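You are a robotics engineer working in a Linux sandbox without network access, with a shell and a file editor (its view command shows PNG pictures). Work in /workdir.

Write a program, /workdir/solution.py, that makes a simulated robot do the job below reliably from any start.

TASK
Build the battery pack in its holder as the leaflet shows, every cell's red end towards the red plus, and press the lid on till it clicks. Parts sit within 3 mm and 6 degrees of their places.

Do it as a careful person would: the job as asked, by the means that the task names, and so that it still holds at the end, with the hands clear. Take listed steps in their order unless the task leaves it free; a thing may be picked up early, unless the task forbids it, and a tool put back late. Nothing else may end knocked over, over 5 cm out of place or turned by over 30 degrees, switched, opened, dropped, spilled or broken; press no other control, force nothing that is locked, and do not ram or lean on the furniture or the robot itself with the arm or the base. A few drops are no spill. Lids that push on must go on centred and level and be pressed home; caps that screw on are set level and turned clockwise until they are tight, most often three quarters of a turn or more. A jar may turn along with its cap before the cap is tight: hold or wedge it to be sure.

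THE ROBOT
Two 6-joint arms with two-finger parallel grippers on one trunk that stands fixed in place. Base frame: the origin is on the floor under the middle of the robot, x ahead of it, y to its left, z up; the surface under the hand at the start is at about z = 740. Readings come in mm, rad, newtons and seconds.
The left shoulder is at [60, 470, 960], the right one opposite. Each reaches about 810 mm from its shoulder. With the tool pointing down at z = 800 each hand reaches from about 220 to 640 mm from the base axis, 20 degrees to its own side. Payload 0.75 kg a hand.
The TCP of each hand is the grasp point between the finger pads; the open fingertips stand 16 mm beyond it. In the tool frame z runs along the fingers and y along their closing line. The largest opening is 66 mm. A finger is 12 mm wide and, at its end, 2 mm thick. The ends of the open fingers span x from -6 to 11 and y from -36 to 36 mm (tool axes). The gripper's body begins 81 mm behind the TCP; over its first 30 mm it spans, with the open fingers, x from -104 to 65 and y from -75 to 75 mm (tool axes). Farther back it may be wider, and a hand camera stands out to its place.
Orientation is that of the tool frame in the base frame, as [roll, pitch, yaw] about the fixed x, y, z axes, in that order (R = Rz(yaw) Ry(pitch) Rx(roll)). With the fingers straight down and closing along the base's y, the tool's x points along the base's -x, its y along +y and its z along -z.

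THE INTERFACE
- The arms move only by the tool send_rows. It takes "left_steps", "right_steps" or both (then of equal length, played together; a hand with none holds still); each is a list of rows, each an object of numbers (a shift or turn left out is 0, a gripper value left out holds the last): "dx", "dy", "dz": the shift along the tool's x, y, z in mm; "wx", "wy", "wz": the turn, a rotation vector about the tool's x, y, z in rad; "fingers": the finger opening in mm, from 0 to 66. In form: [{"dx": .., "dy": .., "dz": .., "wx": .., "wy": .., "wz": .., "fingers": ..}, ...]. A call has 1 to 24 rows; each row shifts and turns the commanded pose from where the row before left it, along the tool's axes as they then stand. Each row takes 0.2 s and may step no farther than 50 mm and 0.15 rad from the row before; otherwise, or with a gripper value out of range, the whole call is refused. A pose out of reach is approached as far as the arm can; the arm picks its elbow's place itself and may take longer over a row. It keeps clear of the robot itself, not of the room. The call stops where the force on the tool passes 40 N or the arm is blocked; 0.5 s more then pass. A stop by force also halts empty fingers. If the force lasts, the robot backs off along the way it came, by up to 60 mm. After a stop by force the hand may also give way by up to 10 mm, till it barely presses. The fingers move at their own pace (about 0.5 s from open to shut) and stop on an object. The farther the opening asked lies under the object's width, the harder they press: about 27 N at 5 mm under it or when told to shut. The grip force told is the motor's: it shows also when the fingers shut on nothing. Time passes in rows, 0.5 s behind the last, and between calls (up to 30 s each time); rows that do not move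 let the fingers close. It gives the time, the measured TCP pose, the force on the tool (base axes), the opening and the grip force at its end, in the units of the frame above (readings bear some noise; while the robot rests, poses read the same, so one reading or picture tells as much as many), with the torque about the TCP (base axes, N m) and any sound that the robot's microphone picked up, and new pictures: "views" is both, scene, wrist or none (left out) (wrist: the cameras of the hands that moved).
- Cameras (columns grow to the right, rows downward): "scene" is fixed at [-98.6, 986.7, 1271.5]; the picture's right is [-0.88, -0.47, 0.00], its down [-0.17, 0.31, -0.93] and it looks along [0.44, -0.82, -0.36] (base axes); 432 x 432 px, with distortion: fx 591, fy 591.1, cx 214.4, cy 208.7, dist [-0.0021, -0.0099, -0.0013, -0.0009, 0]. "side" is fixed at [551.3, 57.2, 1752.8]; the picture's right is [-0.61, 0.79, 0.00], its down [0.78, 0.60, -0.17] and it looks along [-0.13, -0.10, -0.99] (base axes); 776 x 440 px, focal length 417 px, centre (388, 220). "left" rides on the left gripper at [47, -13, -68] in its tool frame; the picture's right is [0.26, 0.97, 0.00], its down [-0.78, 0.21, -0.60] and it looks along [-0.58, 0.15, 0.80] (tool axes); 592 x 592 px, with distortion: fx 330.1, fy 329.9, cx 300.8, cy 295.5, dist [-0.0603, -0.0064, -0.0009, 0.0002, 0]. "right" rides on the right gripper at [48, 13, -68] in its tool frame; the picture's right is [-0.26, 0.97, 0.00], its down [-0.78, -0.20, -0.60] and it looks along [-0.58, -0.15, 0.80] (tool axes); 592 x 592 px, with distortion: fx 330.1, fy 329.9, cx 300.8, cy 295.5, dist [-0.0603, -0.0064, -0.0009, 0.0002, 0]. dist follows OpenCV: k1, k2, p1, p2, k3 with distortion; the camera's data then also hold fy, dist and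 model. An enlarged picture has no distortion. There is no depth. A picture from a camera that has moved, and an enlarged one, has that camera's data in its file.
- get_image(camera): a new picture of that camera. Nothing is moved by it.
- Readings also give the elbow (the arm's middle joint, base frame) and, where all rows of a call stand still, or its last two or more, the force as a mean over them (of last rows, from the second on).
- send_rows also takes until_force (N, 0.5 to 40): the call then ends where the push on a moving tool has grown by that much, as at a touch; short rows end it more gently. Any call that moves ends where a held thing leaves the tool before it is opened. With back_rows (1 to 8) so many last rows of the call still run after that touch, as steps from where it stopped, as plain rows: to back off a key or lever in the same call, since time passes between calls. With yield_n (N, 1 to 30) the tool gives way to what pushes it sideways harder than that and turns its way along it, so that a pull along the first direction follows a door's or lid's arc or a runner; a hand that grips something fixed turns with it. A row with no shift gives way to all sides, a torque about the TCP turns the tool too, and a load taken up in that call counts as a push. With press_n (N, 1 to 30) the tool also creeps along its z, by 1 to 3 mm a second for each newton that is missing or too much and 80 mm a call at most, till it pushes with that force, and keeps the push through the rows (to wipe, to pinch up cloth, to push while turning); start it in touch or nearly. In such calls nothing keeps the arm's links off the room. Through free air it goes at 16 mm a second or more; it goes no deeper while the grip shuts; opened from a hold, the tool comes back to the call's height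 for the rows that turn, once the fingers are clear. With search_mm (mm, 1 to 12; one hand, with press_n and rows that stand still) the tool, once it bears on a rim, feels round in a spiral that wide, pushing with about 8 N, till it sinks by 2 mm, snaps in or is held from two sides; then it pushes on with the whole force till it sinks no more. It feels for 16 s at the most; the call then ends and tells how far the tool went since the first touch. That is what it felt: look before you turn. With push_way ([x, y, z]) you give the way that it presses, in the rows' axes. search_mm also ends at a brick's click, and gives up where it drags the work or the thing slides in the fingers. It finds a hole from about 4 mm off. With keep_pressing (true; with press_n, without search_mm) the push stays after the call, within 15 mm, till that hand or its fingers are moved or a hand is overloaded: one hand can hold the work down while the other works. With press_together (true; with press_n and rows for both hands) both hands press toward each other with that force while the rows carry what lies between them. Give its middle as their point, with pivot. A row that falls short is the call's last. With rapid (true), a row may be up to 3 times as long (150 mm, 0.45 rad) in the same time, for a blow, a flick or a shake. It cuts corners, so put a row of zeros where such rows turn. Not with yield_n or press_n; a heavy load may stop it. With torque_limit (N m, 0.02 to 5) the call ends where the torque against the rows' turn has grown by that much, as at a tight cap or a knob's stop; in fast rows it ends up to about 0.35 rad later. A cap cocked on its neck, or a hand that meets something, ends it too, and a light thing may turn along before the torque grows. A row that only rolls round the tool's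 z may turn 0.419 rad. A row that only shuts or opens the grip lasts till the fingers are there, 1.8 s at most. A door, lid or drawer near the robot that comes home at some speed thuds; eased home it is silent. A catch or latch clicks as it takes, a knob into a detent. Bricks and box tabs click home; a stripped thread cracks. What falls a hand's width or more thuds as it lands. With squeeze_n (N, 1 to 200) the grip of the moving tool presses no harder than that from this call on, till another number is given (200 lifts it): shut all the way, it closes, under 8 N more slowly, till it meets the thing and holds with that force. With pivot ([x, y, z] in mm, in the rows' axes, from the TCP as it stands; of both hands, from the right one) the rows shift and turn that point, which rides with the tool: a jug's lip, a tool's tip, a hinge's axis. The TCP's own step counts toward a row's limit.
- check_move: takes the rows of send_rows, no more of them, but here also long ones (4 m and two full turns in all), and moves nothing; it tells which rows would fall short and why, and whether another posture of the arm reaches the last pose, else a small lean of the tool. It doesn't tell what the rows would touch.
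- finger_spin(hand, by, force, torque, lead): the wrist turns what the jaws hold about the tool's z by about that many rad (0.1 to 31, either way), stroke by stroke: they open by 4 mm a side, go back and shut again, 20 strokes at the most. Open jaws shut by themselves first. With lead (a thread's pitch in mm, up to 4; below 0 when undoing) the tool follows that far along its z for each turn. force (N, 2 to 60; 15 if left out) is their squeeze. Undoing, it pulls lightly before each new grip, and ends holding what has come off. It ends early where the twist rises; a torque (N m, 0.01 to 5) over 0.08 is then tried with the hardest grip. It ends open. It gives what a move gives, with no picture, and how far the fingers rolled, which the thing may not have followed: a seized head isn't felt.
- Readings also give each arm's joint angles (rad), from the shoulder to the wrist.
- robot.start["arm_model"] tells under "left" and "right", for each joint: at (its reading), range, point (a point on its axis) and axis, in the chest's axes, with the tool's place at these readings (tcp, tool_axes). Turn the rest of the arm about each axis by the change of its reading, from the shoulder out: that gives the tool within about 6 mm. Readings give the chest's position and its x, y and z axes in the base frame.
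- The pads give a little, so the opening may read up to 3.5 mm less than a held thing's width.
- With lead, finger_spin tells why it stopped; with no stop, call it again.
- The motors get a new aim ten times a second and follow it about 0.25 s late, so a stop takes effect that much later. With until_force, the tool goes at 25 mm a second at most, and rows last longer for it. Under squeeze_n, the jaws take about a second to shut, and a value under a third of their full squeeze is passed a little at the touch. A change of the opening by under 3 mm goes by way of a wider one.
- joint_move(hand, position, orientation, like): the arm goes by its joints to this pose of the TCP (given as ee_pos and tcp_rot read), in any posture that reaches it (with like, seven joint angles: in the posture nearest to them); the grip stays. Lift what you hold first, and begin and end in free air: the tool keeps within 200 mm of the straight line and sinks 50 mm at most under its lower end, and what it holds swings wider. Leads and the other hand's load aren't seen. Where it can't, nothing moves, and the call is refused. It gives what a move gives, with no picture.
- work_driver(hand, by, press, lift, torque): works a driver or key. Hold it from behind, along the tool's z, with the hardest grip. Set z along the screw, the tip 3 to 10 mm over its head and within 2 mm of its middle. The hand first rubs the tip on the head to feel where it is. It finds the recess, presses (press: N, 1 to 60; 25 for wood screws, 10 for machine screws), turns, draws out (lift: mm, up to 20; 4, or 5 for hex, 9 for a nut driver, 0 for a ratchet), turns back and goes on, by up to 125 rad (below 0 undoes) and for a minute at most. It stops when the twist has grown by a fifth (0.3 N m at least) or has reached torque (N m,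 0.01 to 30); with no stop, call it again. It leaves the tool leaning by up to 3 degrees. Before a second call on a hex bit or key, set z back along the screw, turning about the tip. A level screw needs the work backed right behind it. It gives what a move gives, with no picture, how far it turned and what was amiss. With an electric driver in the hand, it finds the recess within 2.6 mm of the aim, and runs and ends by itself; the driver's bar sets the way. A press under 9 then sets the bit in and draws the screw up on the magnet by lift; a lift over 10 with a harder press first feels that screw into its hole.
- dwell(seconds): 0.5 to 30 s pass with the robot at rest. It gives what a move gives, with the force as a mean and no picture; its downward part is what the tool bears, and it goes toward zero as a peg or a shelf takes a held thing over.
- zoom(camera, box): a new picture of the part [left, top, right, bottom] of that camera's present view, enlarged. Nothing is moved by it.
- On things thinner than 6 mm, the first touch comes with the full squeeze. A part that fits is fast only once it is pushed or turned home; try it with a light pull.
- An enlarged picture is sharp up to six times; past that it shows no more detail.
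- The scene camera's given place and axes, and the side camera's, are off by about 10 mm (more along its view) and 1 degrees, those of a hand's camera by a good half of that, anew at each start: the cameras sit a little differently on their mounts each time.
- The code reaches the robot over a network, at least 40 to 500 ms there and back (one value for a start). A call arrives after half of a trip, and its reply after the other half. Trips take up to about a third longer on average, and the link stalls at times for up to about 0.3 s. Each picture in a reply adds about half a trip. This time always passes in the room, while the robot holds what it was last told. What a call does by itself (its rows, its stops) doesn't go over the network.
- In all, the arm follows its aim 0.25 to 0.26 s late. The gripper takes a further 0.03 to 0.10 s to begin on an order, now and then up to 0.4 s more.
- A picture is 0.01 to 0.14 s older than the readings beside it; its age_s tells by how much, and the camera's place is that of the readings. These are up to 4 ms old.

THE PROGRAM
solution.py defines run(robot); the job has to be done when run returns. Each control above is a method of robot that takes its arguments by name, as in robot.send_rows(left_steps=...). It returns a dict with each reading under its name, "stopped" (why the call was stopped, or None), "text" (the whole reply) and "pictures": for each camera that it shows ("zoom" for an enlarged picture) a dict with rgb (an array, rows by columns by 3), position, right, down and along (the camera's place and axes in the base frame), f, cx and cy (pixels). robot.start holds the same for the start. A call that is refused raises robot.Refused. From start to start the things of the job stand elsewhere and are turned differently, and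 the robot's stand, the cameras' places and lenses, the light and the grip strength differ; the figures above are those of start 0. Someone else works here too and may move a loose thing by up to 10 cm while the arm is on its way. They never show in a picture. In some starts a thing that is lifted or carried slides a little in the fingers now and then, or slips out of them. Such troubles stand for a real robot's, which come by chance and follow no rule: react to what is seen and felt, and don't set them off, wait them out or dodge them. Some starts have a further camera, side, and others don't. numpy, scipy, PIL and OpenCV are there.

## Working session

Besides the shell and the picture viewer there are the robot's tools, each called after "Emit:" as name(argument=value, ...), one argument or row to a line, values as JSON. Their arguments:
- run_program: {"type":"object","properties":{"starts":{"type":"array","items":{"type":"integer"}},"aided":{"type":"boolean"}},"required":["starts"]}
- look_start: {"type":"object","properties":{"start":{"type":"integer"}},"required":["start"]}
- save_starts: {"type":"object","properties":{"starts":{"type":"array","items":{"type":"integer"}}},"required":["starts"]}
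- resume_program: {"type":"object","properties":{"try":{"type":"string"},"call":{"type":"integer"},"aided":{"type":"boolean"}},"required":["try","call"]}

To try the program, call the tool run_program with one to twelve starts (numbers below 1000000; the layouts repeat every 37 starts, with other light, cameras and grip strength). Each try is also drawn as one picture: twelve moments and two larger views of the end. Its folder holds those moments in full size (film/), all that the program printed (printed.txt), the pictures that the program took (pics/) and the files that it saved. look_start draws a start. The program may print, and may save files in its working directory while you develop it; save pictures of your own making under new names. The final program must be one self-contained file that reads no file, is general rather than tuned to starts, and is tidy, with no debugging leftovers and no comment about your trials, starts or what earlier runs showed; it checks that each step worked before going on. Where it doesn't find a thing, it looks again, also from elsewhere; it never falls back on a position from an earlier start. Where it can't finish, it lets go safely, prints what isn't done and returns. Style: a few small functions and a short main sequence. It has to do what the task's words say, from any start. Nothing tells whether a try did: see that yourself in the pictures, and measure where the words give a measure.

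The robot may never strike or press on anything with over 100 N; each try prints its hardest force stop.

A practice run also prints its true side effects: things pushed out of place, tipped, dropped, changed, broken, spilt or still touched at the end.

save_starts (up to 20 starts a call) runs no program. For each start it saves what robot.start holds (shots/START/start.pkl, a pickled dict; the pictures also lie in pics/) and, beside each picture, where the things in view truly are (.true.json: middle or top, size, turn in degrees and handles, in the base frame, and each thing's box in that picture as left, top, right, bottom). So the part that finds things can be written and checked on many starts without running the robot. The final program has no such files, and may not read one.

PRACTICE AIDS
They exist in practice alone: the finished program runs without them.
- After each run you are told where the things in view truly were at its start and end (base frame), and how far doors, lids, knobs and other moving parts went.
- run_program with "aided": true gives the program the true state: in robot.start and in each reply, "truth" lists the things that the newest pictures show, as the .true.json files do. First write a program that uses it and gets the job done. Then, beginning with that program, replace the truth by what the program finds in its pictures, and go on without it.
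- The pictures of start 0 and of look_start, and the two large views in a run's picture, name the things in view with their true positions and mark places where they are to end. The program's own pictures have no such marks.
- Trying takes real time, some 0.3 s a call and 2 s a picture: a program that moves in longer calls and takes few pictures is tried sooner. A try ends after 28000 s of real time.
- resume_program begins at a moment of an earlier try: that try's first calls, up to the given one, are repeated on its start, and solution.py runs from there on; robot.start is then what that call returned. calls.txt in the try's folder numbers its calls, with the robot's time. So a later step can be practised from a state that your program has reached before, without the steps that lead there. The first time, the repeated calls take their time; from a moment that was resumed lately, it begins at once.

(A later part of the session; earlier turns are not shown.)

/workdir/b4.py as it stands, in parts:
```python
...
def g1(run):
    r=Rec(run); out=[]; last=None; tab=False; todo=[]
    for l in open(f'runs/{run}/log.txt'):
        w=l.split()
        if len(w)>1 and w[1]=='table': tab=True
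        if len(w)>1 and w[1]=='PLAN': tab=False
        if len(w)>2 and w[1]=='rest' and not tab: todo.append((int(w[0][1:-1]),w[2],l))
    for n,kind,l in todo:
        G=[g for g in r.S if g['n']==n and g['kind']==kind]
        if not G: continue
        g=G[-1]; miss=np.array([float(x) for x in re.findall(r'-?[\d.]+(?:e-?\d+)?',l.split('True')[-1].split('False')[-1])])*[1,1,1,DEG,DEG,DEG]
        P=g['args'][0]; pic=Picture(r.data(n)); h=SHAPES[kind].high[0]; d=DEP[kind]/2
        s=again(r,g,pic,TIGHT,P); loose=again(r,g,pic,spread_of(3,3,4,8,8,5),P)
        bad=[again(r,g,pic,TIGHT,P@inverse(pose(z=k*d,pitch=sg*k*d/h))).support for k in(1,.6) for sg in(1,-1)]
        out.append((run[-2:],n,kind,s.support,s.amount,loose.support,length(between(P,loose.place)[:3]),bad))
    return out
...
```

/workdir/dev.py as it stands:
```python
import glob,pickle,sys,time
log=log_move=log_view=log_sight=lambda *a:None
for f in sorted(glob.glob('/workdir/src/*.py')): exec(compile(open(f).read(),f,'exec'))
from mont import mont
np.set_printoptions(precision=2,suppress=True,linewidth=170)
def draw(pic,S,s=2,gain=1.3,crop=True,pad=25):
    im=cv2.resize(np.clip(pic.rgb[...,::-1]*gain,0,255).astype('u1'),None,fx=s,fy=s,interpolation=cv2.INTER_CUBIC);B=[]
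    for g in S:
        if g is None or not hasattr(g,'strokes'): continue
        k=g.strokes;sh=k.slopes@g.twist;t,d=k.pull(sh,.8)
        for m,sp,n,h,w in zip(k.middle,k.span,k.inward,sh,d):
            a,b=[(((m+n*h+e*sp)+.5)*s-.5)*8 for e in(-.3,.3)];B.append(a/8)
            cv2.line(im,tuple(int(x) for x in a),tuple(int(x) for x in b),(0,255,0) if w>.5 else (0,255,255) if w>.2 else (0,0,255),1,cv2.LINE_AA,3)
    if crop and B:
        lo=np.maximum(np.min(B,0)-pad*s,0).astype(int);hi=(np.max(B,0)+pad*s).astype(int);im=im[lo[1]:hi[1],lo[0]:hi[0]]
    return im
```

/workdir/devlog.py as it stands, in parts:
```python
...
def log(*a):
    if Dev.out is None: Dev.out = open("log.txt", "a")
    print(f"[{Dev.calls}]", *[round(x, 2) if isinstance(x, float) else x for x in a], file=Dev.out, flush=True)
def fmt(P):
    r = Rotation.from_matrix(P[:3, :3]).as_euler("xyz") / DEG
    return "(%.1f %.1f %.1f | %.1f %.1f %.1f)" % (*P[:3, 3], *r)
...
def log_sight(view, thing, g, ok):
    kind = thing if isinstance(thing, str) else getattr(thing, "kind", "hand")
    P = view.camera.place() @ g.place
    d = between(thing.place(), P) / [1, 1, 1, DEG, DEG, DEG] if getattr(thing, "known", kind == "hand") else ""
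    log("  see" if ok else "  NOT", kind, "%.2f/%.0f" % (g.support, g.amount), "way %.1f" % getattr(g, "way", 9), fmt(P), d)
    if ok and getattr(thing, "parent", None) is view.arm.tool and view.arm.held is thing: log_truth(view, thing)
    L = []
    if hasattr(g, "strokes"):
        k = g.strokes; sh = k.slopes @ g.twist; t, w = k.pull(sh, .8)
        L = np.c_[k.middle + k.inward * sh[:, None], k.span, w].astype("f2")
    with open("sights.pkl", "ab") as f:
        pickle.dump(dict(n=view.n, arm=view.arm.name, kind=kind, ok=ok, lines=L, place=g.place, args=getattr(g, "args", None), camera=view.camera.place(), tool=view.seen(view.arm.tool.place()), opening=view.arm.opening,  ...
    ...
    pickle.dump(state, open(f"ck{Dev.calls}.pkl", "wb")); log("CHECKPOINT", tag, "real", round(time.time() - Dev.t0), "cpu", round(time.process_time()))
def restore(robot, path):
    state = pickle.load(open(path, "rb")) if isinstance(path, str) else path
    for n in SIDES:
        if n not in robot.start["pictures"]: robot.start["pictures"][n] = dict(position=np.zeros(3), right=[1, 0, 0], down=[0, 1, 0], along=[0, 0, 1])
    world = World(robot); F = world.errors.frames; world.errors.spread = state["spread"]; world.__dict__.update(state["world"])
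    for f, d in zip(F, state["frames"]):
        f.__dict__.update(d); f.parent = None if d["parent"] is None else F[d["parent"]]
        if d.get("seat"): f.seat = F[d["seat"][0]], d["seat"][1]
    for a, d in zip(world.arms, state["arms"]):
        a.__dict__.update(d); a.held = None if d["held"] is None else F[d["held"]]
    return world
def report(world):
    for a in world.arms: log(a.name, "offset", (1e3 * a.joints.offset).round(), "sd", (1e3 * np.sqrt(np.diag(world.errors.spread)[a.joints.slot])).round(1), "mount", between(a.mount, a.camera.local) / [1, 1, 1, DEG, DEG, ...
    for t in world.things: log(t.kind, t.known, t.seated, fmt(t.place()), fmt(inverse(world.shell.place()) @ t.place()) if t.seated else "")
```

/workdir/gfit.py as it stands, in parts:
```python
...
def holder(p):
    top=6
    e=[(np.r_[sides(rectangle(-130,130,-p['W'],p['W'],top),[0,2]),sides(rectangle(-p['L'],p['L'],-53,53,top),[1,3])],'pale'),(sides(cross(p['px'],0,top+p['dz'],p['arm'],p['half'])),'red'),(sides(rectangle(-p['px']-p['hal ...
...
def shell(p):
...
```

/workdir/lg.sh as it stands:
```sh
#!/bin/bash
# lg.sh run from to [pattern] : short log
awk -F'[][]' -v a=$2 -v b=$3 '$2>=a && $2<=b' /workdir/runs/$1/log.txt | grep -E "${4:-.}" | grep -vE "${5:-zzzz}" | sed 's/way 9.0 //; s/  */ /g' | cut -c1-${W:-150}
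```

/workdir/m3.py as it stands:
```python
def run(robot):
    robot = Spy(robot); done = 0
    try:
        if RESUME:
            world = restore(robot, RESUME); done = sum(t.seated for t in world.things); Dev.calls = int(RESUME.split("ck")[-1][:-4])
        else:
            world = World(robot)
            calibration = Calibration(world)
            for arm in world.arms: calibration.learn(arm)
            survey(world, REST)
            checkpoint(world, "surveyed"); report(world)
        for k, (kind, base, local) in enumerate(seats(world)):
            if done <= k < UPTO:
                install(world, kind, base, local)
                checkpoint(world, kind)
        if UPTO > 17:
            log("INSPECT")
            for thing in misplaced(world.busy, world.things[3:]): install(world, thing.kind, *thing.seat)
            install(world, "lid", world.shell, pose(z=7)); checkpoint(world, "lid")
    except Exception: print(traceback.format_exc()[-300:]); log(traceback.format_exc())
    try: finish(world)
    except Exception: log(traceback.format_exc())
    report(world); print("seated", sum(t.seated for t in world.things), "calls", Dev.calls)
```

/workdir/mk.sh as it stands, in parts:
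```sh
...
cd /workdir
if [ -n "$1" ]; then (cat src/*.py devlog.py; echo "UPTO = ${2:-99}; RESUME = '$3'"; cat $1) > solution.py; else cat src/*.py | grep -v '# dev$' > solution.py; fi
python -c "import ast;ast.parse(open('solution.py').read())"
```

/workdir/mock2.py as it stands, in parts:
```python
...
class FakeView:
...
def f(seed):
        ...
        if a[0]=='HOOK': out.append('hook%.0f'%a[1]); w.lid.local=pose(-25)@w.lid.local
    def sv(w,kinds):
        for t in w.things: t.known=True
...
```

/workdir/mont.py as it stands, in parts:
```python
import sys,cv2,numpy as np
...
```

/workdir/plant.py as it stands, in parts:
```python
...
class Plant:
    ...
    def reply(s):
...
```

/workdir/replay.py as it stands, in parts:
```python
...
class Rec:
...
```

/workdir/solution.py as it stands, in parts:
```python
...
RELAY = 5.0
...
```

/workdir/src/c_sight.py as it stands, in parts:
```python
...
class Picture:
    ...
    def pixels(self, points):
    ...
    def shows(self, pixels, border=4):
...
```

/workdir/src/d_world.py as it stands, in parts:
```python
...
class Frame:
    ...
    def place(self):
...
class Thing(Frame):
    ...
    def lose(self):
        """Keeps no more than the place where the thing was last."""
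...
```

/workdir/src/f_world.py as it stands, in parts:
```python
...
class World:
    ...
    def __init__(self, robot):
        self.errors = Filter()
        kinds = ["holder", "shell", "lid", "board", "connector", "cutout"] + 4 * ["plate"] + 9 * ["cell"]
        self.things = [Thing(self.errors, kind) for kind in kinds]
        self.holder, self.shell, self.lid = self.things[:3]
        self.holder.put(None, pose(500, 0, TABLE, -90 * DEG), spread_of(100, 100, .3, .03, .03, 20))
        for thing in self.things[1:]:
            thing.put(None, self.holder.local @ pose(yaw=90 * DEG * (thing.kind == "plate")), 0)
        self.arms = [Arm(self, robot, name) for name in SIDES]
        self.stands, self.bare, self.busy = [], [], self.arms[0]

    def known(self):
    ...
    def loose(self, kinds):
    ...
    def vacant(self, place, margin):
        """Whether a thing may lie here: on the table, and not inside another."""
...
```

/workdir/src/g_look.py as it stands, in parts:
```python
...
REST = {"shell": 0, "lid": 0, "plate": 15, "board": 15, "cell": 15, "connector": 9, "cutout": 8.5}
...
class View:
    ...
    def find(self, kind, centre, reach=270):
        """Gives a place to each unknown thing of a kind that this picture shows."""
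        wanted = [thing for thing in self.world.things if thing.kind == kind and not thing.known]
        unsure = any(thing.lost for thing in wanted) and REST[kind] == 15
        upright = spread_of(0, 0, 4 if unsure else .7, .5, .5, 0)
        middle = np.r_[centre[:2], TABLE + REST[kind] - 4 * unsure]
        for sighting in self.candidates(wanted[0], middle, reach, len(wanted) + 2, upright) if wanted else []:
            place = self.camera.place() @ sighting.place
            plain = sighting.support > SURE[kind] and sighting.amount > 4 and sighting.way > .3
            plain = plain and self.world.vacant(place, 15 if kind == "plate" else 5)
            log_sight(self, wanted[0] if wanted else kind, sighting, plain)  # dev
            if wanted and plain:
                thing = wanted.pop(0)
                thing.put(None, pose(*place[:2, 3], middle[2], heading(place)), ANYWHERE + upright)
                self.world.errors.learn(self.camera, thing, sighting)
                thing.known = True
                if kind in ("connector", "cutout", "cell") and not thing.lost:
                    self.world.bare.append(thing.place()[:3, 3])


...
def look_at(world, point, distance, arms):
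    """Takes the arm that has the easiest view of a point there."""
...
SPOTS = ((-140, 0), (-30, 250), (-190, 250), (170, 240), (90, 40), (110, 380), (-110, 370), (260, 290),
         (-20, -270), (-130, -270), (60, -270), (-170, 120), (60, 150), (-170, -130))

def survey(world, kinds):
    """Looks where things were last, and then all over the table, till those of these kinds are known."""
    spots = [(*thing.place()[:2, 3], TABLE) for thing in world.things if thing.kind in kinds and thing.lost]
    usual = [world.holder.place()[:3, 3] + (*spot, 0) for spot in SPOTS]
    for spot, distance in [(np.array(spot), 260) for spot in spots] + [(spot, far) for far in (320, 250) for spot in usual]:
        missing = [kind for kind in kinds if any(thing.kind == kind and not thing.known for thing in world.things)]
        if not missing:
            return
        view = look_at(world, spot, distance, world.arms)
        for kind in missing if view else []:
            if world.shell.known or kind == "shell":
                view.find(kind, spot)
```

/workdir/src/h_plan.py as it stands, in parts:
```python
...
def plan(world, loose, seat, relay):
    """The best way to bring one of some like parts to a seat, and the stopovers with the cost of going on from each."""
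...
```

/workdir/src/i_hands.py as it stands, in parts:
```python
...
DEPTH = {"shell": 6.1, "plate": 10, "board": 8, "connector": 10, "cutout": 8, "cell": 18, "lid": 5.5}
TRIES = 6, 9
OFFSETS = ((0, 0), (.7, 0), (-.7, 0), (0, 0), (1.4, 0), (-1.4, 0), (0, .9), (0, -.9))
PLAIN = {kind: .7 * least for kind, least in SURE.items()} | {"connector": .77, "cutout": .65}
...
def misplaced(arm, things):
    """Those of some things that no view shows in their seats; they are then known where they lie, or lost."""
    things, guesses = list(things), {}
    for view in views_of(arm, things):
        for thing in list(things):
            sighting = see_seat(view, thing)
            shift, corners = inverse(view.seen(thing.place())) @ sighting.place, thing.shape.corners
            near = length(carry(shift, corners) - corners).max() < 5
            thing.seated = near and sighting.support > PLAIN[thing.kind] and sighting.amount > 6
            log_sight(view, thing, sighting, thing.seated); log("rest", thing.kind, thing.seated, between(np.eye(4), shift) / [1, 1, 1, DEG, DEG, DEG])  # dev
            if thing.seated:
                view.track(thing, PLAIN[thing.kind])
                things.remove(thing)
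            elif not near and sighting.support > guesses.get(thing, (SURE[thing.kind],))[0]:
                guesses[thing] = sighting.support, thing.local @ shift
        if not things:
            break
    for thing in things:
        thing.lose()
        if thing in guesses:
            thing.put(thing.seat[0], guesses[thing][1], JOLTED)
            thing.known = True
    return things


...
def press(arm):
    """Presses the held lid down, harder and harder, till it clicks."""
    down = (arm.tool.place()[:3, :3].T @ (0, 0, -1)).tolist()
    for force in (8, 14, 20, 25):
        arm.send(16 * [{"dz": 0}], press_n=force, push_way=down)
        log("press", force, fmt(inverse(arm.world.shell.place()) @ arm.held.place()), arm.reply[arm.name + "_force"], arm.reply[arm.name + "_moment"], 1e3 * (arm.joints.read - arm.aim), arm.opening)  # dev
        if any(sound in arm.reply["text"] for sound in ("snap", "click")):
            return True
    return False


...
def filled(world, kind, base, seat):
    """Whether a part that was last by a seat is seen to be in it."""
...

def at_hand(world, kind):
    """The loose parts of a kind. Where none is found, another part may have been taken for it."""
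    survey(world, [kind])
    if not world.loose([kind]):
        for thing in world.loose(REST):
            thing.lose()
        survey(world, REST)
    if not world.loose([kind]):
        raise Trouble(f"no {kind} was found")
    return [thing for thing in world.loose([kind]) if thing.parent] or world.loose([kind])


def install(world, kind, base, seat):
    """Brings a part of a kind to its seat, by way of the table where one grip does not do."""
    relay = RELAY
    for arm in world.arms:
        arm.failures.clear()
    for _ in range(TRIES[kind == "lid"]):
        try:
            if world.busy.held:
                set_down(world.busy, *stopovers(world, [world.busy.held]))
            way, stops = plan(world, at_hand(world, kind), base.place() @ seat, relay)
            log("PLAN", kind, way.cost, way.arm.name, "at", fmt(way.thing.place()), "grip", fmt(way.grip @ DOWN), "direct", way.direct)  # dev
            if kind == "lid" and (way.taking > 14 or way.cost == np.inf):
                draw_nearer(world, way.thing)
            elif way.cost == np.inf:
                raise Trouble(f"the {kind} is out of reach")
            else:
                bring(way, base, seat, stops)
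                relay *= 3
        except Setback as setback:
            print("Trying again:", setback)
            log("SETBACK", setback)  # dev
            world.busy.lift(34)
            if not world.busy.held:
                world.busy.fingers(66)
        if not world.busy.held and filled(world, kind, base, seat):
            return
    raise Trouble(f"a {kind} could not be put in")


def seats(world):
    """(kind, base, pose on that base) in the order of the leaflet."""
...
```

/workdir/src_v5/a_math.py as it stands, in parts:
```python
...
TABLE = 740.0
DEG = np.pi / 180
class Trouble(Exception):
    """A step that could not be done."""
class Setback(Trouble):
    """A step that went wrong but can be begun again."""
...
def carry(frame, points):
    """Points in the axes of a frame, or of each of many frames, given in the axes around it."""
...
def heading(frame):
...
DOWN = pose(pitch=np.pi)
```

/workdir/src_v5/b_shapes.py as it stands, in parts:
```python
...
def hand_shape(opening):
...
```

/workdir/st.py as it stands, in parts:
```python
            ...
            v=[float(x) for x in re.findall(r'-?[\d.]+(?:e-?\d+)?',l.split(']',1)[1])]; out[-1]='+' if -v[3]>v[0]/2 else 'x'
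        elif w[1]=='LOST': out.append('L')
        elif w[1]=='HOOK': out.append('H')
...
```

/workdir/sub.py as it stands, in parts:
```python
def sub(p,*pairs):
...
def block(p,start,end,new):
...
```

Emit:
run_program(
  starts=[76],
  aided=true,
)

```text
start 76: the program ran to its end; ended at 1340 s after 826 calls; force stops 0; side effects: none; picture: runs/024_start76/film.png
truly, at the start (base frame, mm): grey pack shell middle [405.0, 79.0, 746.0], turned -97.0 degrees; nickel contact plate middle [487.0, 361.0, 755.0], turned -84.0 degrees; nickel contact plate middle [491.0, 322.0, 755.0], turned -84.0 degrees; nickel contact plate middle [496.0, 282.0, 755.0], turned -84.0 degrees; nickel contact plate middle [500.0, 242.0, 755.0], turned -84.0 degrees; green guard board middle [548.0, 308.0, 755.0], turned -84.0 degrees; blue pack connector middle [391.0, 323.0, 749.0], turned 59.0 degrees; white thermal cutout middle [648.0, 54.0, 748.0], turned 107.0 degrees; lithium cell middle [446.0, -173.0, 755.0], turned -88.0 degrees; lithium cell middle [449.0, -257.0, 755.0], turned 92.0 degrees; lithium cell middle [484.0, -172.0, 755.0], turned -88.0 degrees; lithium cell middle [487.0, -256.0, 755.0], turned -88.0 degrees; lithium cell middle [522.0, -171.0, 755.0], turned 92.0 degrees; lithium cell middle [525.0, -255.0, 755.0], turned -88.0 degrees; lithium cell middle [560.0, -170.0, 755.0], turned 92.0 degrees; lithium cell middle [563.0, -254.0, 755.0], turned -88.0 degrees
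truly, at the end (base frame, mm): grey pack shell middle [559.0, 40.0, 754.0], turned -90.0 degrees; nickel contact plate middle [545.0, -64.0, 760.0], turned -90.0 degrees; nickel contact plate middle [545.0, 5.0, 760.0], turned -91.0 degrees; nickel contact plate middle [545.0, 74.0, 760.0], turned -90.0 degrees; nickel contact plate middle [545.0, 143.0, 760.0], turned -90.0 degrees; green guard board middle [589.0, 79.0, 760.0], turned -90.0 degrees; blue pack connector middle [589.0, -7.0, 760.0], turned 90.0 degrees; white thermal cutout middle [589.0, -48.0, 759.0], turned 90.0 degrees; lithium cell middle [567.0, 39.0, 760.0], turned -90.0 degrees; lithium cell middle [567.0, 108.0, 760.0], turned -90.0 degrees; lithium cell middle [339.0, -107.0, 749.0], turned -110.0 degrees; lithium cell middle [545.0, 108.0, 760.0], turned -90.0 degrees; lithium cell middle [566.0, -30.0, 760.0], turned -90.0 degrees; lithium cell middle [544.0, 39.0, 760.0], turned -90.0 degrees; lithium cell middle [522.0, 109.0, 760.0], turned -90.0 degrees; lithium cell middle [544.0, -29.0, 760.0], turned -90.0 degrees
Trying again: the board is no longer where it was
Trying again: the cell is no longer where it was
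Traceback (most recent call last):
  File "solution.py", line 1743, in run
    install(world, kind, base, local)
    ~~~~~~~^^^^^^^^^^^^^^^^^^^^^^^^^^
  File "solution.py", line 1584, in install
    raise Trouble(f"the {kind} is out of reach")
<run_path>.Trouble: the cell is out of reach

seated 15 calls 826
```

```bash
cd /workdir; python st.py 024 1200; W=170 ./lg.sh 024_start76 0 2000 "LOST|SETB|PLAN cell|PLAN board|table|rest conn|rest cut|down 10 .*|easiest" | tail -42
```

```text
start76  [77]shelL:x+ [120]platL:+ [153]platL:+ [187]platL:+ [218]platL>:t [245]platR:+ [279]boarL:LS [290]boarL:+ [318]connL:+ [352]cutoL>:t [374]cutoR:+ [408]cellR>:t [435]cellL:+ [473]cellR>:t [503]cellL:LS [513]cellR:a+ [560]cellR:+ [592]cellR>:t [619]cellL:+ [662]cellR>:t [689]cellL:+ [723]cellR:+ [763]cellR>:t [790]cellL:+ [825]cellL: !<run_path>.Trouble: the cell is out of reach
[285] SETBACK the board is no longer where it was
[290] PLAN board 4.05 left at (551.2 306.6 752.2 | -0.0 0.0 -84.7) grip (-13.2 0.0 14.4 | 0.0 42.0 180.0) direct True
[304] easiest 3.42 (588.3 78.3 759.7 | 3.7 -0.2 -90.6)
[332] easiest 14.34 (584.4 -8.2 762.4 | 19.8 -0.2 -90.6)
[352] rest connector True [-0.11 0.47 0.13 -0.18 -0.04 0.16]
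[363] easiest 5.73 (419.7 -25.0 748.5 | 0.0 0.0 -80.0)
[369] table [ 0.91 -0.03 0.43 0.29 -0.08 0.06]
[391] easiest 4.54 (585.3 -50.2 760.3 | 9.8 -0.2 -90.7)
[408] rest cutout True [-0.12 0.44 0.03 -0.17 0.02 -0.05]
[408] PLAN cell 7.46 right at (445.4 -258.7 755.0 | -0.0 0.0 90.9) grip (8.8 0.0 11.8 | 0.0 21.0 0.0) direct False
[423] easiest 2.44 (394.6 0.0 749.0 | 0.0 0.0 -100.0)
[430] table [-0.91 -0.19 2.04 0.52 0.52 0.21]
[435] PLAN cell 1.76 left at (396.7 -0.2 749.4 | 0.0 0.4 -99.9) grip (-11.9 0.0 10.3 | 0.0 35.0 180.0) direct True
[451] easiest 1.39 (566.2 107.4 764.8 | -0.2 -0.2 -90.7)
[473] PLAN cell 9.7 right at (481.4 -174.7 755.0 | 0.0 0.0 -89.0) grip (7.1 0.0 12.2 | 0.0 14.0 0.0) direct False
[492] easiest 4.62 (394.7 -25.0 749.0 | 0.0 0.0 -100.0)
[498] table [-0.72 0.1 1.96 0.32 -0.18 0.01]
[503] PLAN cell 4.13 left at (395.6 -26.1 749.4 | 0.0 0.2 -100.0) grip (-19.9 0.0 10.3 | 0.0 35.0 180.0) direct True
[508] LOST cell (395.6 -26.1 749.4 | 0.0 0.2 -100.0)
[508] SETBACK the cell is no longer where it was
[513] PLAN cell 15.35 right at (442.8 -174.8 755.0 | -0.0 0.0 -88.9) grip (22.5 -0.0 14.1 | 0.0 -35.0 180.0) direct True
[530] easiest 16.34 (566.6 37.9 769.0 | 15.8 -0.1 -90.6)
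[560] PLAN cell 9.21 right at (519.0 -174.0 755.0 | -0.0 0.0 90.8) grip (8.8 1.6 11.7 | -8.6 20.8 -3.1) direct True
[576] easiest 7.19 (565.5 -31.2 769.1 | 15.8 -0.1 -90.7)
[592] PLAN cell 8.38 right at (482.5 -258.5 755.0 | 0.0 0.0 -89.2) grip (5.2 0.0 12.3 | 0.0 7.0 0.0) direct False
[608] easiest 3.15 (394.6 -50.0 749.0 | 0.0 0.0 -80.0)
[614] table [-0.08 0.34 1.76 -0.44 -0.12 0.5 ]
[619] PLAN cell 2.7 left at (393.9 -50.7 749.1 | 0.1 0.4 -79.5) grip (-10.4 0.0 11.2 | 0.0 28.0 180.0) direct True
[640] easiest 2.85 (544.8 107.9 768.9 | 7.8 -0.1 -90.6)
[662] PLAN cell 9.34 right at (520.8 -257.7 755.0 | 0.0 0.0 -89.1) grip (5.2 0.0 12.3 | 0.0 7.0 0.0) direct False
[678] easiest 4.06 (394.6 -50.0 749.0 | 0.0 0.0 -100.0)
[684] table [-1.11 0.78 1.45 0.16 -0.23 0.13]
[689] PLAN cell 3.59 left at (398.8 -52.8 749.8 | 0.1 1.4 -99.7) grip (-11.9 0.0 10.3 | 0.0 35.0 180.0) direct True
[708] easiest 2.63 (544.4 38.6 767.1 | 7.8 -0.1 -90.7)
[723] PLAN cell 8.7 right at (558.7 -257.2 755.0 | -0.0 0.0 -89.0) grip (13.2 0.0 12.3 | 0.0 7.0 0.0) direct True
[742] easiest 7.79 (543.5 -31.4 769.2 | 15.7 -0.1 -90.7)
[763] PLAN cell 10.94 right at (558.0 -172.8 755.0 | -0.0 0.0 90.8) grip (-5.2 1.7 12.2 | 8.1 6.9 -179.0) direct False
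[778] easiest 4.11 (394.6 -75.0 749.0 | 0.0 0.0 -80.0)
[785] table [ 0. -0.55 0.97 0.28 0.01 -0.34]
[790] PLAN cell 3.18 left at (398.5 -73.7 749.3 | -0.2 1.6 -80.0) grip (-10.4 0.0 11.2 | 0.0 28.0 180.0) direct True
[808] easiest 1.95 (522.8 107.2 769.1 | -0.3 -0.1 -90.7)
[825] PLAN cell inf left at (582.5 -169.6 751.3 | 0.0 -0.0 -89.1) grip (-25.9 0.0 13.0 | 0.0 -49.0 0.0) direct True
```

```bash
cd /workdir; W=150 ./lg.sh 024_start76 50 77 "cell|board" "NOT.* 0\.[0-3]" | head -40; W=150 ./lg.sh 024_start76 279 290 "board|view";  W=150 ./lg.sh 024_start76 503 513 "cell|view"; W=150 ./lg.sh 024_start76 825 830 "cell" | tail -9
```

```text
[60] see board 0.87/16 way 1.0 (547.7 303.2 755.0 | 0.0 -0.0 -84.1) 
[73] see cell 0.71/18 way 1.0 (446.7 -259.5 755.0 | -0.0 0.0 91.3) 
[73] see cell 0.65/16 way 1.0 (522.3 -257.8 755.1 | -0.0 0.0 -88.7) 
[73] see cell 0.65/18 way 1.0 (484.3 -258.8 755.1 | -0.0 0.0 -88.8) 
[73] see cell 0.61/18 way 1.0 (482.4 -175.0 755.0 | -0.0 0.0 -88.7) 
[73] see cell 0.60/16 way 1.0 (560.1 -257.0 755.0 | -0.0 0.0 -88.2) 
[73] see cell 0.55/18 way 0.8 (520.3 -173.9 754.9 | -0.0 0.0 91.2) 
[75] see cell 0.62/19 way 0.9 (443.4 -174.2 755.1 | -0.0 0.1 -88.6) 
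[77] see cell 0.63/17 way 0.8 (596.4 -173.5 755.0 | -0.0 0.1 -88.6) 
[77] see cell 0.58/18 way 1.0 (558.5 -174.0 754.9 | -0.0 0.0 91.3) 
[77] board True False (547.7 303.0 755.0 | 0.0 -0.0 -84.1) 
[77] cell True False (446.7 -259.5 755.0 | -0.0 0.0 91.3) 
[77] cell True False (522.3 -257.9 755.0 | 0.0 0.0 -88.6) 
[77] cell True False (484.3 -258.8 755.0 | 0.0 0.0 -88.8) 
[77] cell True False (482.4 -175.1 755.0 | 0.0 0.0 -88.6) 
[77] cell True False (560.2 -257.1 755.0 | -0.0 0.0 -88.6) 
[77] cell True False (520.3 -173.9 755.0 | -0.0 0.0 91.2) 
[77] cell True False (443.4 -174.3 755.0 | 0.0 0.1 -88.5) 
[77] cell True False (596.4 -173.5 755.0 | -0.0 0.0 -88.6) 
[77] cell True False (558.5 -174.1 755.0 | -0.0 0.0 91.2) 
[279] view right tool (533.1 -66.1 812.9 | 180.0 -27.9 -0.4) open 66.0
[279] PLAN board 4.01 left at (546.1 302.5 755.0 | 0.0 0.0 -84.4) grip (-13.2 0.0 14.4 | 0.0 42.0 180.0) direct True
[285] view left tool (547.6 316.6 808.8 | -179.3 -42.6 -84.7) open 66.0
[285] LOST board (546.1 302.5 755.0 | 0.0 0.0 -84.4)
[285] SETBACK the board is no longer where it was
[290] view left tool (556.8 333.8 921.6 | 179.7 -15.1 -99.9) open 66.0
[290] see board 0.89/26 way 1.0 (551.2 306.7 752.7 | 0.0 0.0 -84.7) 
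[290] PLAN board 4.05 left at (551.2 306.6 752.2 | -0.0 0.0 -84.7) grip (-13.2 0.0 14.4 | 0.0 42.0 180.0) direct True
[503] view right tool (393.4 -32.2 796.3 | 179.5 -13.8 80.8) open 66.0
[503] NOT cell 0.00/0 (567.5 107.5 759.8 | -0.2 -0.1 -90.6) [-0. 0. -0. -0. -0. -0.]
[503] see cell 0.79/39 (395.9 -26.3 749.6 | 0.1 0.2 -100.0) [0.27 1.93 0.55 0.06 0.17 0.01]
[503] PLAN cell 4.13 left at (395.6 -26.1 749.4 | 0.0 0.2 -100.0) grip (-19.9 0.0 10.3 | 0.0 35.0 180.0) direct True
[508] view left tool (400.9 -4.6 796.7 | -179.4 -34.5 -100.6) open 66.0
[508] NOT cell 0.01/37 (395.6 -26.1 749.4 | 0.0 0.2 -100.0) [-0. 0. 0. -0. -0. -0.]
[508] LOST cell (395.6 -26.1 749.4 | 0.0 0.2 -100.0)
[508] SETBACK the cell is no longer where it was
[513] view left tool (392.5 27.5 916.0 | -164.8 -14.4 -143.8) open 66.0
[513] NOT cell 0.84/14 way 0.2 (359.6 -106.3 752.4 | -0.0 -0.0 -120.2) 
[513] see cell 0.56/11 way 1.0 (579.9 -167.1 754.5 | -0.0 -0.0 -89.1) 
[513] NOT cell 0.09/5 way -1.0 (504.6 -253.5 750.3 | 0.0 -0.0 90.2) 
[513] PLAN cell 15.35 right at (442.8 -174.8 755.0 | -0.0 0.0 -88.9) grip (22.5 -0.0 14.1 | 0.0 -35.0 180.0) direct True
[826] cell True True (565.6 108.3 763.3 | -0.2 0.2 -90.7) (-69.4 11.2 11.8 | 0.3 0.2 0.1)
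[826] cell True True (542.8 39.2 763.2 | -0.6 0.1 -90.6) (-0.0 -10.8 11.5 | -0.1 0.1 0.1)
[826] cell True True (543.1 108.2 763.6 | -0.2 0.5 -90.4) (-69.0 -11.4 11.9 | 0.2 0.5 0.3)
[826] cell True False (582.5 -169.6 751.3 | 0.0 -0.0 -89.1) 
[826] cell True True (541.2 -29.8 763.3 | -0.5 0.0 -90.6) (69.1 -11.5 11.6 | -0.0 0.0 0.2)
[826] cell True True (564.4 -31.1 763.4 | -0.0 0.0 -90.7) (70.0 11.7 11.9 | 0.4 0.0 0.0)
[826] cell True True (564.9 39.4 763.2 | -0.7 0.3 -90.6) (-0.5 11.3 11.7 | -0.2 0.2 0.1)
[826] cell True False (596.3 -172.5 755.0 | -0.0 0.1 -89.0) 
[826] cell True True (522.6 107.7 763.5 | -0.5 0.1 -90.6) (-68.2 -31.8 11.6 | -0.1 0.1 0.1)
```

```bash
cd /workdir; python show.py s=1 cols=2 lines=1 024_start76 73 513 >/dev/null; cat show.py | head -30
```

```text
# show.py run n[:kind] ... -> overlays
import sys,pickle,glob,json,cv2,numpy as np
from mont import mont
def sights(run):
    S=[];f=open(f'/workdir/runs/{run}/sights.pkl','rb')
    while True:
        try:S.append(pickle.load(f))
        except EOFError:return S
def picfile(run,n,arm=None): return f'/workdir/runs/{run}/v{n}.png'
def overlay(run,S,n,kinds=None,s=2,gain=1.3,pad=30,lines=True,allof=False):
    G=[g for g in S if g['n']==n];im=cv2.imread(picfile(run,n))
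    im=cv2.resize(np.clip(im*float(gain),0,255).astype('u1'),None,fx=s,fy=s,interpolation=cv2.INTER_CUBIC);B=[]
    for g in G:
        if kinds and g['kind'] not in kinds: continue
        if not kinds and not g['ok'] and not allof: continue
        for x,y,a,b,w in np.array(g['lines'],float):
            p,q=[((np.array([x+e*a,y+e*b])+.5)*s-.5)*8 for e in(-.3,.3)];B.append(p/8)
            if lines: cv2.line(im,tuple(int(v) for v in p),tuple(int(v) for v in q),(0,255,0) if w>.5 else (0,255,255) if w>.2 else (0,0,255),1,cv2.LINE_AA,3)
    if kinds and B:
        lo=np.maximum(np.min(B,0)-pad*s,0).astype(int);hi=(np.max(B,0)+pad*s).astype(int);im=im[lo[1]:hi[1],lo[0]:hi[0]]
    return im
if __name__=='__main__':
    A=[];Lb=[];run=None;opt=dict(s=1.,gain=1.3,pad=30,cols=3,w=0,lines=1)
    for a in sys.argv[1:]:
        if '=' in a: k,v=a.split('=');opt[k]=float(v);continue
        if 'start' in a: run=a;S=sights(run);continue
        n,*k=a.split(':');n=min((int(f.split('/v')[-1][:-4]) for f in glob.glob(f'/workdir/runs/{run}/v*.png')),key=lambda v:abs(v-int(n)));a=':'.join([str(n)]+k);A.append(overlay(run,S,int(n),k,opt['s'],opt['gain'],opt['pad'],opt['lines'],True));Lb.append(run+' '+a)
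    mont(A,'/workdir/tmp/m.png',min(len(A),int(opt['cols'])),int(opt['w']) or None,Lb)
```

View /workdir/tmp/m.png

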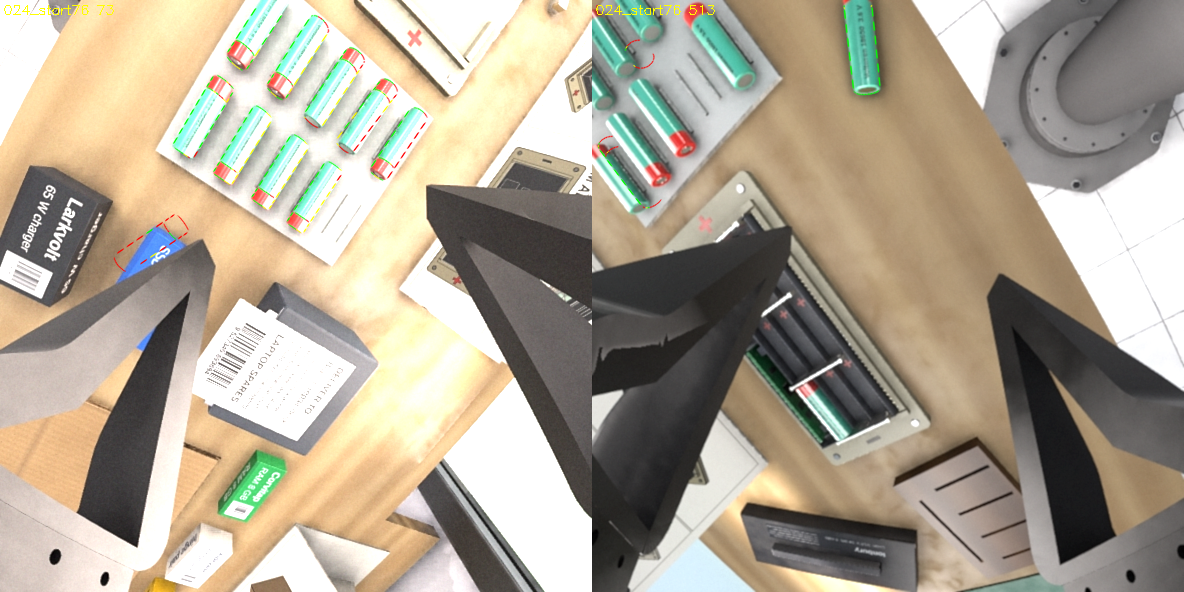

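```bash
cd /workdir; cat > e2.py <<'E'
from sub import *
sub('src/g_look.py',('''            plain = plain and self.world.vacant(place, 15 if kind == "plate" else 5)
''','''            ends = carry(sighting.place, np.outer((-1, 1), (min(wanted_end, 55), 0, 0)))
            plain = plain and self.picture.shows(self.picture.pixels(ends), 20).all()
            plain = plain and self.world.vacant(place, 15 if kind in ("plate", "cell") else 5)
'''.replace('wanted_end','SHAPES[kind].high[0]')))
block('src/g_look.py','def survey(',None,'''def survey(world):
    """Looks where things were last, and then all over the table, till all parts are known."""
    spots = [(np.r_[thing.place()[:2, 3], TABLE], 260) for thing in world.things if thing.lost and not thing.known]
    spots += [(world.holder.place()[:3, 3] + (*spot, 0), distance) for distance in (320, 250) for spot in SPOTS]
    for spot, distance in spots:
        missing = [kind for kind in REST if any(thing.kind == kind and not thing.known for thing in world.things)]
        if not missing:
            return
        view = look_at(world, spot, distance, world.arms)
        for kind in missing if view else []:
            if world.shell.known or kind == "shell":
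                view.find(kind, spot)
''')
block('src/i_hands.py','def at_hand(','def install(','''def choose(world, kind, seat, relay):
    """Plans for the loose parts of a kind. Where there is no way, all loose parts are looked for anew."""
    survey(world)
    if loose := world.loose([kind]):
        way, stops = plan(world, [thing for thing in loose if thing.parent] or loose, seat, relay)
        log("PLAN", kind, way.cost, way.arm.name, "at", fmt(way.thing.place()), "grip", fmt(way.grip @ DOWN), "direct", way.direct)  # dev
        if way.cost < np.inf or kind == "lid":
            return way, stops
    for thing in world.loose(REST):
        thing.lose()
    raise Setback(f"no {kind} was found within reach")


''')
block('src/i_hands.py','            way, stops = plan(world, at_hand','            if kind == "lid" and (way.taking','''            way, stops = choose(world, kind, base.place() @ seat, relay)
''')
sub('src/i_hands.py',('''            elif way.cost == np.inf:
                raise Trouble(f"the {kind} is out of reach")
''',''))
sub('src/j_main.py',('''    survey(world, REST)
''',''))
sub('m3.py',('survey(world, REST)','survey(world)'))
sub('mock2.py',('def sv(w,kinds)','def sv(w)'))
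E
python e2.py; ./mk.sh m3.py; grep -n "CHECKPOINT" runs/024_start76/log.txt | tail -9 | cut -c1-60; grep -n "" runs/024_start76/calls.txt | sed -n '470,474p' | cut -c1-100
```

```text
691:[352] CHECKPOINT connector real 690 cpu 90
824:[408] CHECKPOINT cutout real 799 cpu 106
976:[473] CHECKPOINT cell real 916 cpu 115
1177:[560] CHECKPOINT cell real 1064 cpu 125
1266:[592] CHECKPOINT cell real 1122 cpu 129
1475:[662] CHECKPOINT cell real 1256 cpu 142
1641:[723] CHECKPOINT cell real 1370 cpu 151
1749:[763] CHECKPOINT cell real 1443 cpu 157
1931:[825] CHECKPOINT cell real 1570 cpu 165
470:470 805.1 s send_rows
471:471 805.4 s get_image
472:472 808.7 s send_rows
473:473 808.9 s get_image
474:474 816.4 s send_rows
```

```bash
cd /workdir; cat > c10.py <<'E'
# offline: inspection and find on recorded views, from a checkpoint
from replay import *
import dev
src=open('devlog.py').read(); exec(src[src.index('def restore'):src.index('def report')])
r=Rec('024_start76'); w=restore(r,'runs/024_start76/ck825.pkl')
fm=lambda P:np.r_[P[:3,3],heading(P)/DEG].round(1)
dev.fmt=fm; dev.log=print
dev.log_sight=lambda v,t,g,ok:print('  ',ok,getattr(t,'kind',t),'%.2f/%.0f'%(g.support,g.amount),fm(v.camera.place()@g.place))
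dev.look_at=lambda *a:None
r.n=825; arm=w.arms[0]; arm.opening=66; arm.tool.shape=hand_shape(66)
print([t.kind for t in misplaced(arm,[t for t in w.things[3:] if t.seated])])
for t in w.loose(['cell']): t.lose()
r.view(w,513).find('cell',np.array([395,-26,740.]))
E
python c10.py | grep -v "^rest" | cut -c1-120
```

```text
   True holder 0.53/123 [554.7  38.  739.7 -90.7]
   True shell 0.54/208 [553.3  38.9 751.6 -90.7]
   False board 0.31/35 [587.2  78.9 762.8 -90.8]
   False connector 0.00/0 [586.6  -7.7 763.1 -90.6]
   False cutout 0.00/0 [585.8 -49.7 762.2 -90.8]
   False plate 0.23/18 [543.9 142.7 763.   -0.6]
   False plate 0.11/19 [542.1  73.6 763.1  -0.9]
   False plate 0.00/0 [541.8 -64.9 763.   -0.8]
   False plate 0.00/0 [541.4   4.4 763.1  -0.5]
   False cell 0.33/20 [565.5 108.2 763.3 -90.6]
   True cell 0.65/17 [542.7  39.1 763.2 -90.6]
   True cell 0.35/32 [543.1 108.1 763.5 -90.4]
   False cell 0.00/0 [541.2 -30.  763.2 -90.6]
   False cell 0.00/0 [564.4 -31.2 763.3 -90.7]
   True cell 0.47/23 [564.8  39.2 763.2 -90.6]
   True cell 0.78/18 [522.7 107.6 763.4 -90.6]
   True board 0.60/33 [585.9  78.1 762.8 -90.9]
   True board 0.60/33 [585.9  78.1 762.8 -90.9]
   False connector 0.00/0 [586.3  -7.8 762.8 -90.7]
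   False cutout 0.00/0 [585.8 -49.9 762.3 -90.7]
   False plate 0.99/15 [547.1 140.1 766.   -3.1]
   True plate 0.84/23 [543.1  72.7 763.1  -0.7]
   True plate 0.84/23 [543.1  72.7 763.1  -0.7]
   False plate 0.00/0 [541.5 -64.6 763.1  -0.7]
   False plate 0.00/0 [542.4   4.5 763.1  -0.7]
   True cell 0.73/24 [567.  106.4 763.2 -90.6]
   True cell 0.73/24 [567.  106.4 763.2 -90.6]
   True cell 0.75/16 [543.9  38.8 763.2 -90.7]
   True cell 0.75/16 [543.9  38.8 763.2 -90.7]
   False cell 0.70/27 [537.9 106.3 769.4 -91.2]
   False cell 0.00/0 [541.5 -30.4 763.1 -90.7]
   False cell 0.00/0 [563.8 -30.7 763.  -90.7]
   True cell 0.67/22 [566.1  38.3 763.1 -90.8]
   True cell 0.67/22 [566.1  38.3 763.1 -90.8]
   True cell 0.71/23 [522.6 107.8 763.4 -90.6]
   True cell 0.71/23 [522.6 107.8 763.4 -90.6]
LOST connector [586.4  -7.9 762.7 -90.7]
LOST cutout [585.9 -50.1 762.2 -90.7]
LOST plate [544.1 142.6 763.2  -0.7]
LOST plate [541.5 -64.7 763.   -0.7]
LOST plate [542.4   4.4 763.1  -0.7]
LOST cell [543.3 108.2 763.3 -90.7]
LOST cell [541.6 -30.4 763.1 -90.7]
LOST cell [563.8 -30.7 763.  -90.7]
['connector', 'cutout', 'plate', 'plate', 'plate', 'cell', 'cell', 'cell']
LOST cell [537.9 106.2 769.4 -91.2]
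LOST cell [ 582.5 -169.6  751.3  -89.1]
LOST cell [ 596.3 -172.5  755.   -89. ]
   False cell 0.84/14 [ 359.3 -106.5  752.1 -120.2]
   False cell 0.67/10 [ 522.2 -259.3  752.2  -89.2]
   False cell 0.67/19 [ 444.7 -178.7  750.4  -88.9]
   False cell 0.61/13 [ 597.8 -174.5  753.1  -89.8]
   True cell 0.61/19 [ 520.8 -175.2  752.3   90.7]
   False cell 0.38/18 [ 557.7 -185.3  749.4   92.4]
   False cell 0.19/15 [ 487.2 -246.1  750.   103.9]
```

```bash
cd /workdir; cat > e2.py <<'E'
from sub import *
sub('src/i_hands.py',('''    for _ in range(TRIES[kind == "lid"]):
        try:
''','''    while world.busy.held or not filled(world, kind, base, seat):
        tries -= 1
        if tries < 0:
            raise Trouble(f"a {kind} could not be put in")
        try:
'''),('''        if not world.busy.held and filled(world, kind, base, seat):
            return
    raise Trouble(f"a {kind} could not be put in")
''','''

def inspect(world):
    """Makes sure, before the lid hides them, that all parts are still in their seats."""
    look_at(world, world.shell.place()[:3, 3], 200, world.arms)
    for thing in misplaced(world.busy, world.things[3:]):
        install(world, thing.kind, *thing.seat)
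'''),('''    relay = RELAY
    for arm''','''    relay, tries = RELAY, 10
    for arm'''),('TRIES = 6, 9\n',''))
sub('src/j_main.py',('''    for thing in misplaced(world.busy, world.things[3:]):
        install(world, thing.kind, *thing.seat)
''','''    inspect(world)
'''))
sub('m3.py',('for thing in misplaced(world.busy, world.things[3:]): install(world, thing.kind, *thing.seat)','inspect(world)'))
sub('st.py',("        elif w[1]=='LOST'","        elif w[1]=='INSPECT': out.append(' '+w[0]+'INSP')\n        elif w[1]=='rest' and w[3]=='False' and not any('INSP' in o for o in out): out.append('?')\n        elif w[1]=='LOST'"))
E
python e2.py; ./mk.sh m3.py; python -m pyflakes solution.py 2>/dev/null | head; sed -n '/^def install/,/^def seats/p' src/i_hands.py
```

```text
def install(world, kind, base, seat):
    """Brings a part of a kind to its seat, by way of the table where one grip does not do."""
    relay, tries = RELAY, 10
    for arm in world.arms:
        arm.failures.clear()
    while world.busy.held or not filled(world, kind, base, seat):
        tries -= 1
        if tries < 0:
            raise Trouble(f"a {kind} could not be put in")
        try:
            if world.busy.held:
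                set_down(world.busy, *stopovers(world, [world.busy.held]))
            way, stops = choose(world, kind, base.place() @ seat, relay)
            if kind == "lid" and (way.taking > 14 or way.cost == np.inf):
                draw_nearer(world, way.thing)
            else:
                bring(way, base, seat, stops)
                relay *= 3
        except Setback as setback:
            print("Trying again:", setback)
            log("SETBACK", setback)  # dev
            world.busy.lift(34)
            if not world.busy.held:
                world.busy.fingers(66)


def inspect(world):
    """Makes sure, before the lid hides them, that all parts are still in their seats."""
    look_at(world, world.shell.place()[:3, 3], 200, world.arms)
    for thing in misplaced(world.busy, world.things[3:]):
        install(world, thing.kind, *thing.seat)


def seats(world):
```

```bash
cd /workdir; cat > e2.py <<'E'
from sub import *
sub('src/i_hands.py',('''            thing.seated = near and sighting.support > PLAIN[thing.kind] and sighting.amount > 6
''','''            plain = sighting.support > PLAIN[thing.kind] and sighting.amount > 6
            thing.seated = near and plain and (thing.kind != "lid" or arm.world.clicked)
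'''),('elif not near and sighting.support >','elif sighting.amount > 6 and sighting.support >'),
('''        if any(sound in arm.reply["text"] for sound in ("snap", "click")):
''','''        if any(sound in arm.reply["text"] for sound in ("snap", "click")):
            arm.world.clicked = True
'''))
sub('src/f_world.py',('self.stands, self.bare, self.busy = [], [], self.arms[0]','self.stands, self.bare, self.busy, self.clicked = [], [], self.arms[0], False'))
E
python e2.py; ./mk.sh m3.py; python c10.py | grep -c .; rm -rf runs/023_* runs/01* runs/020* runs/00*
```

```text
69
```

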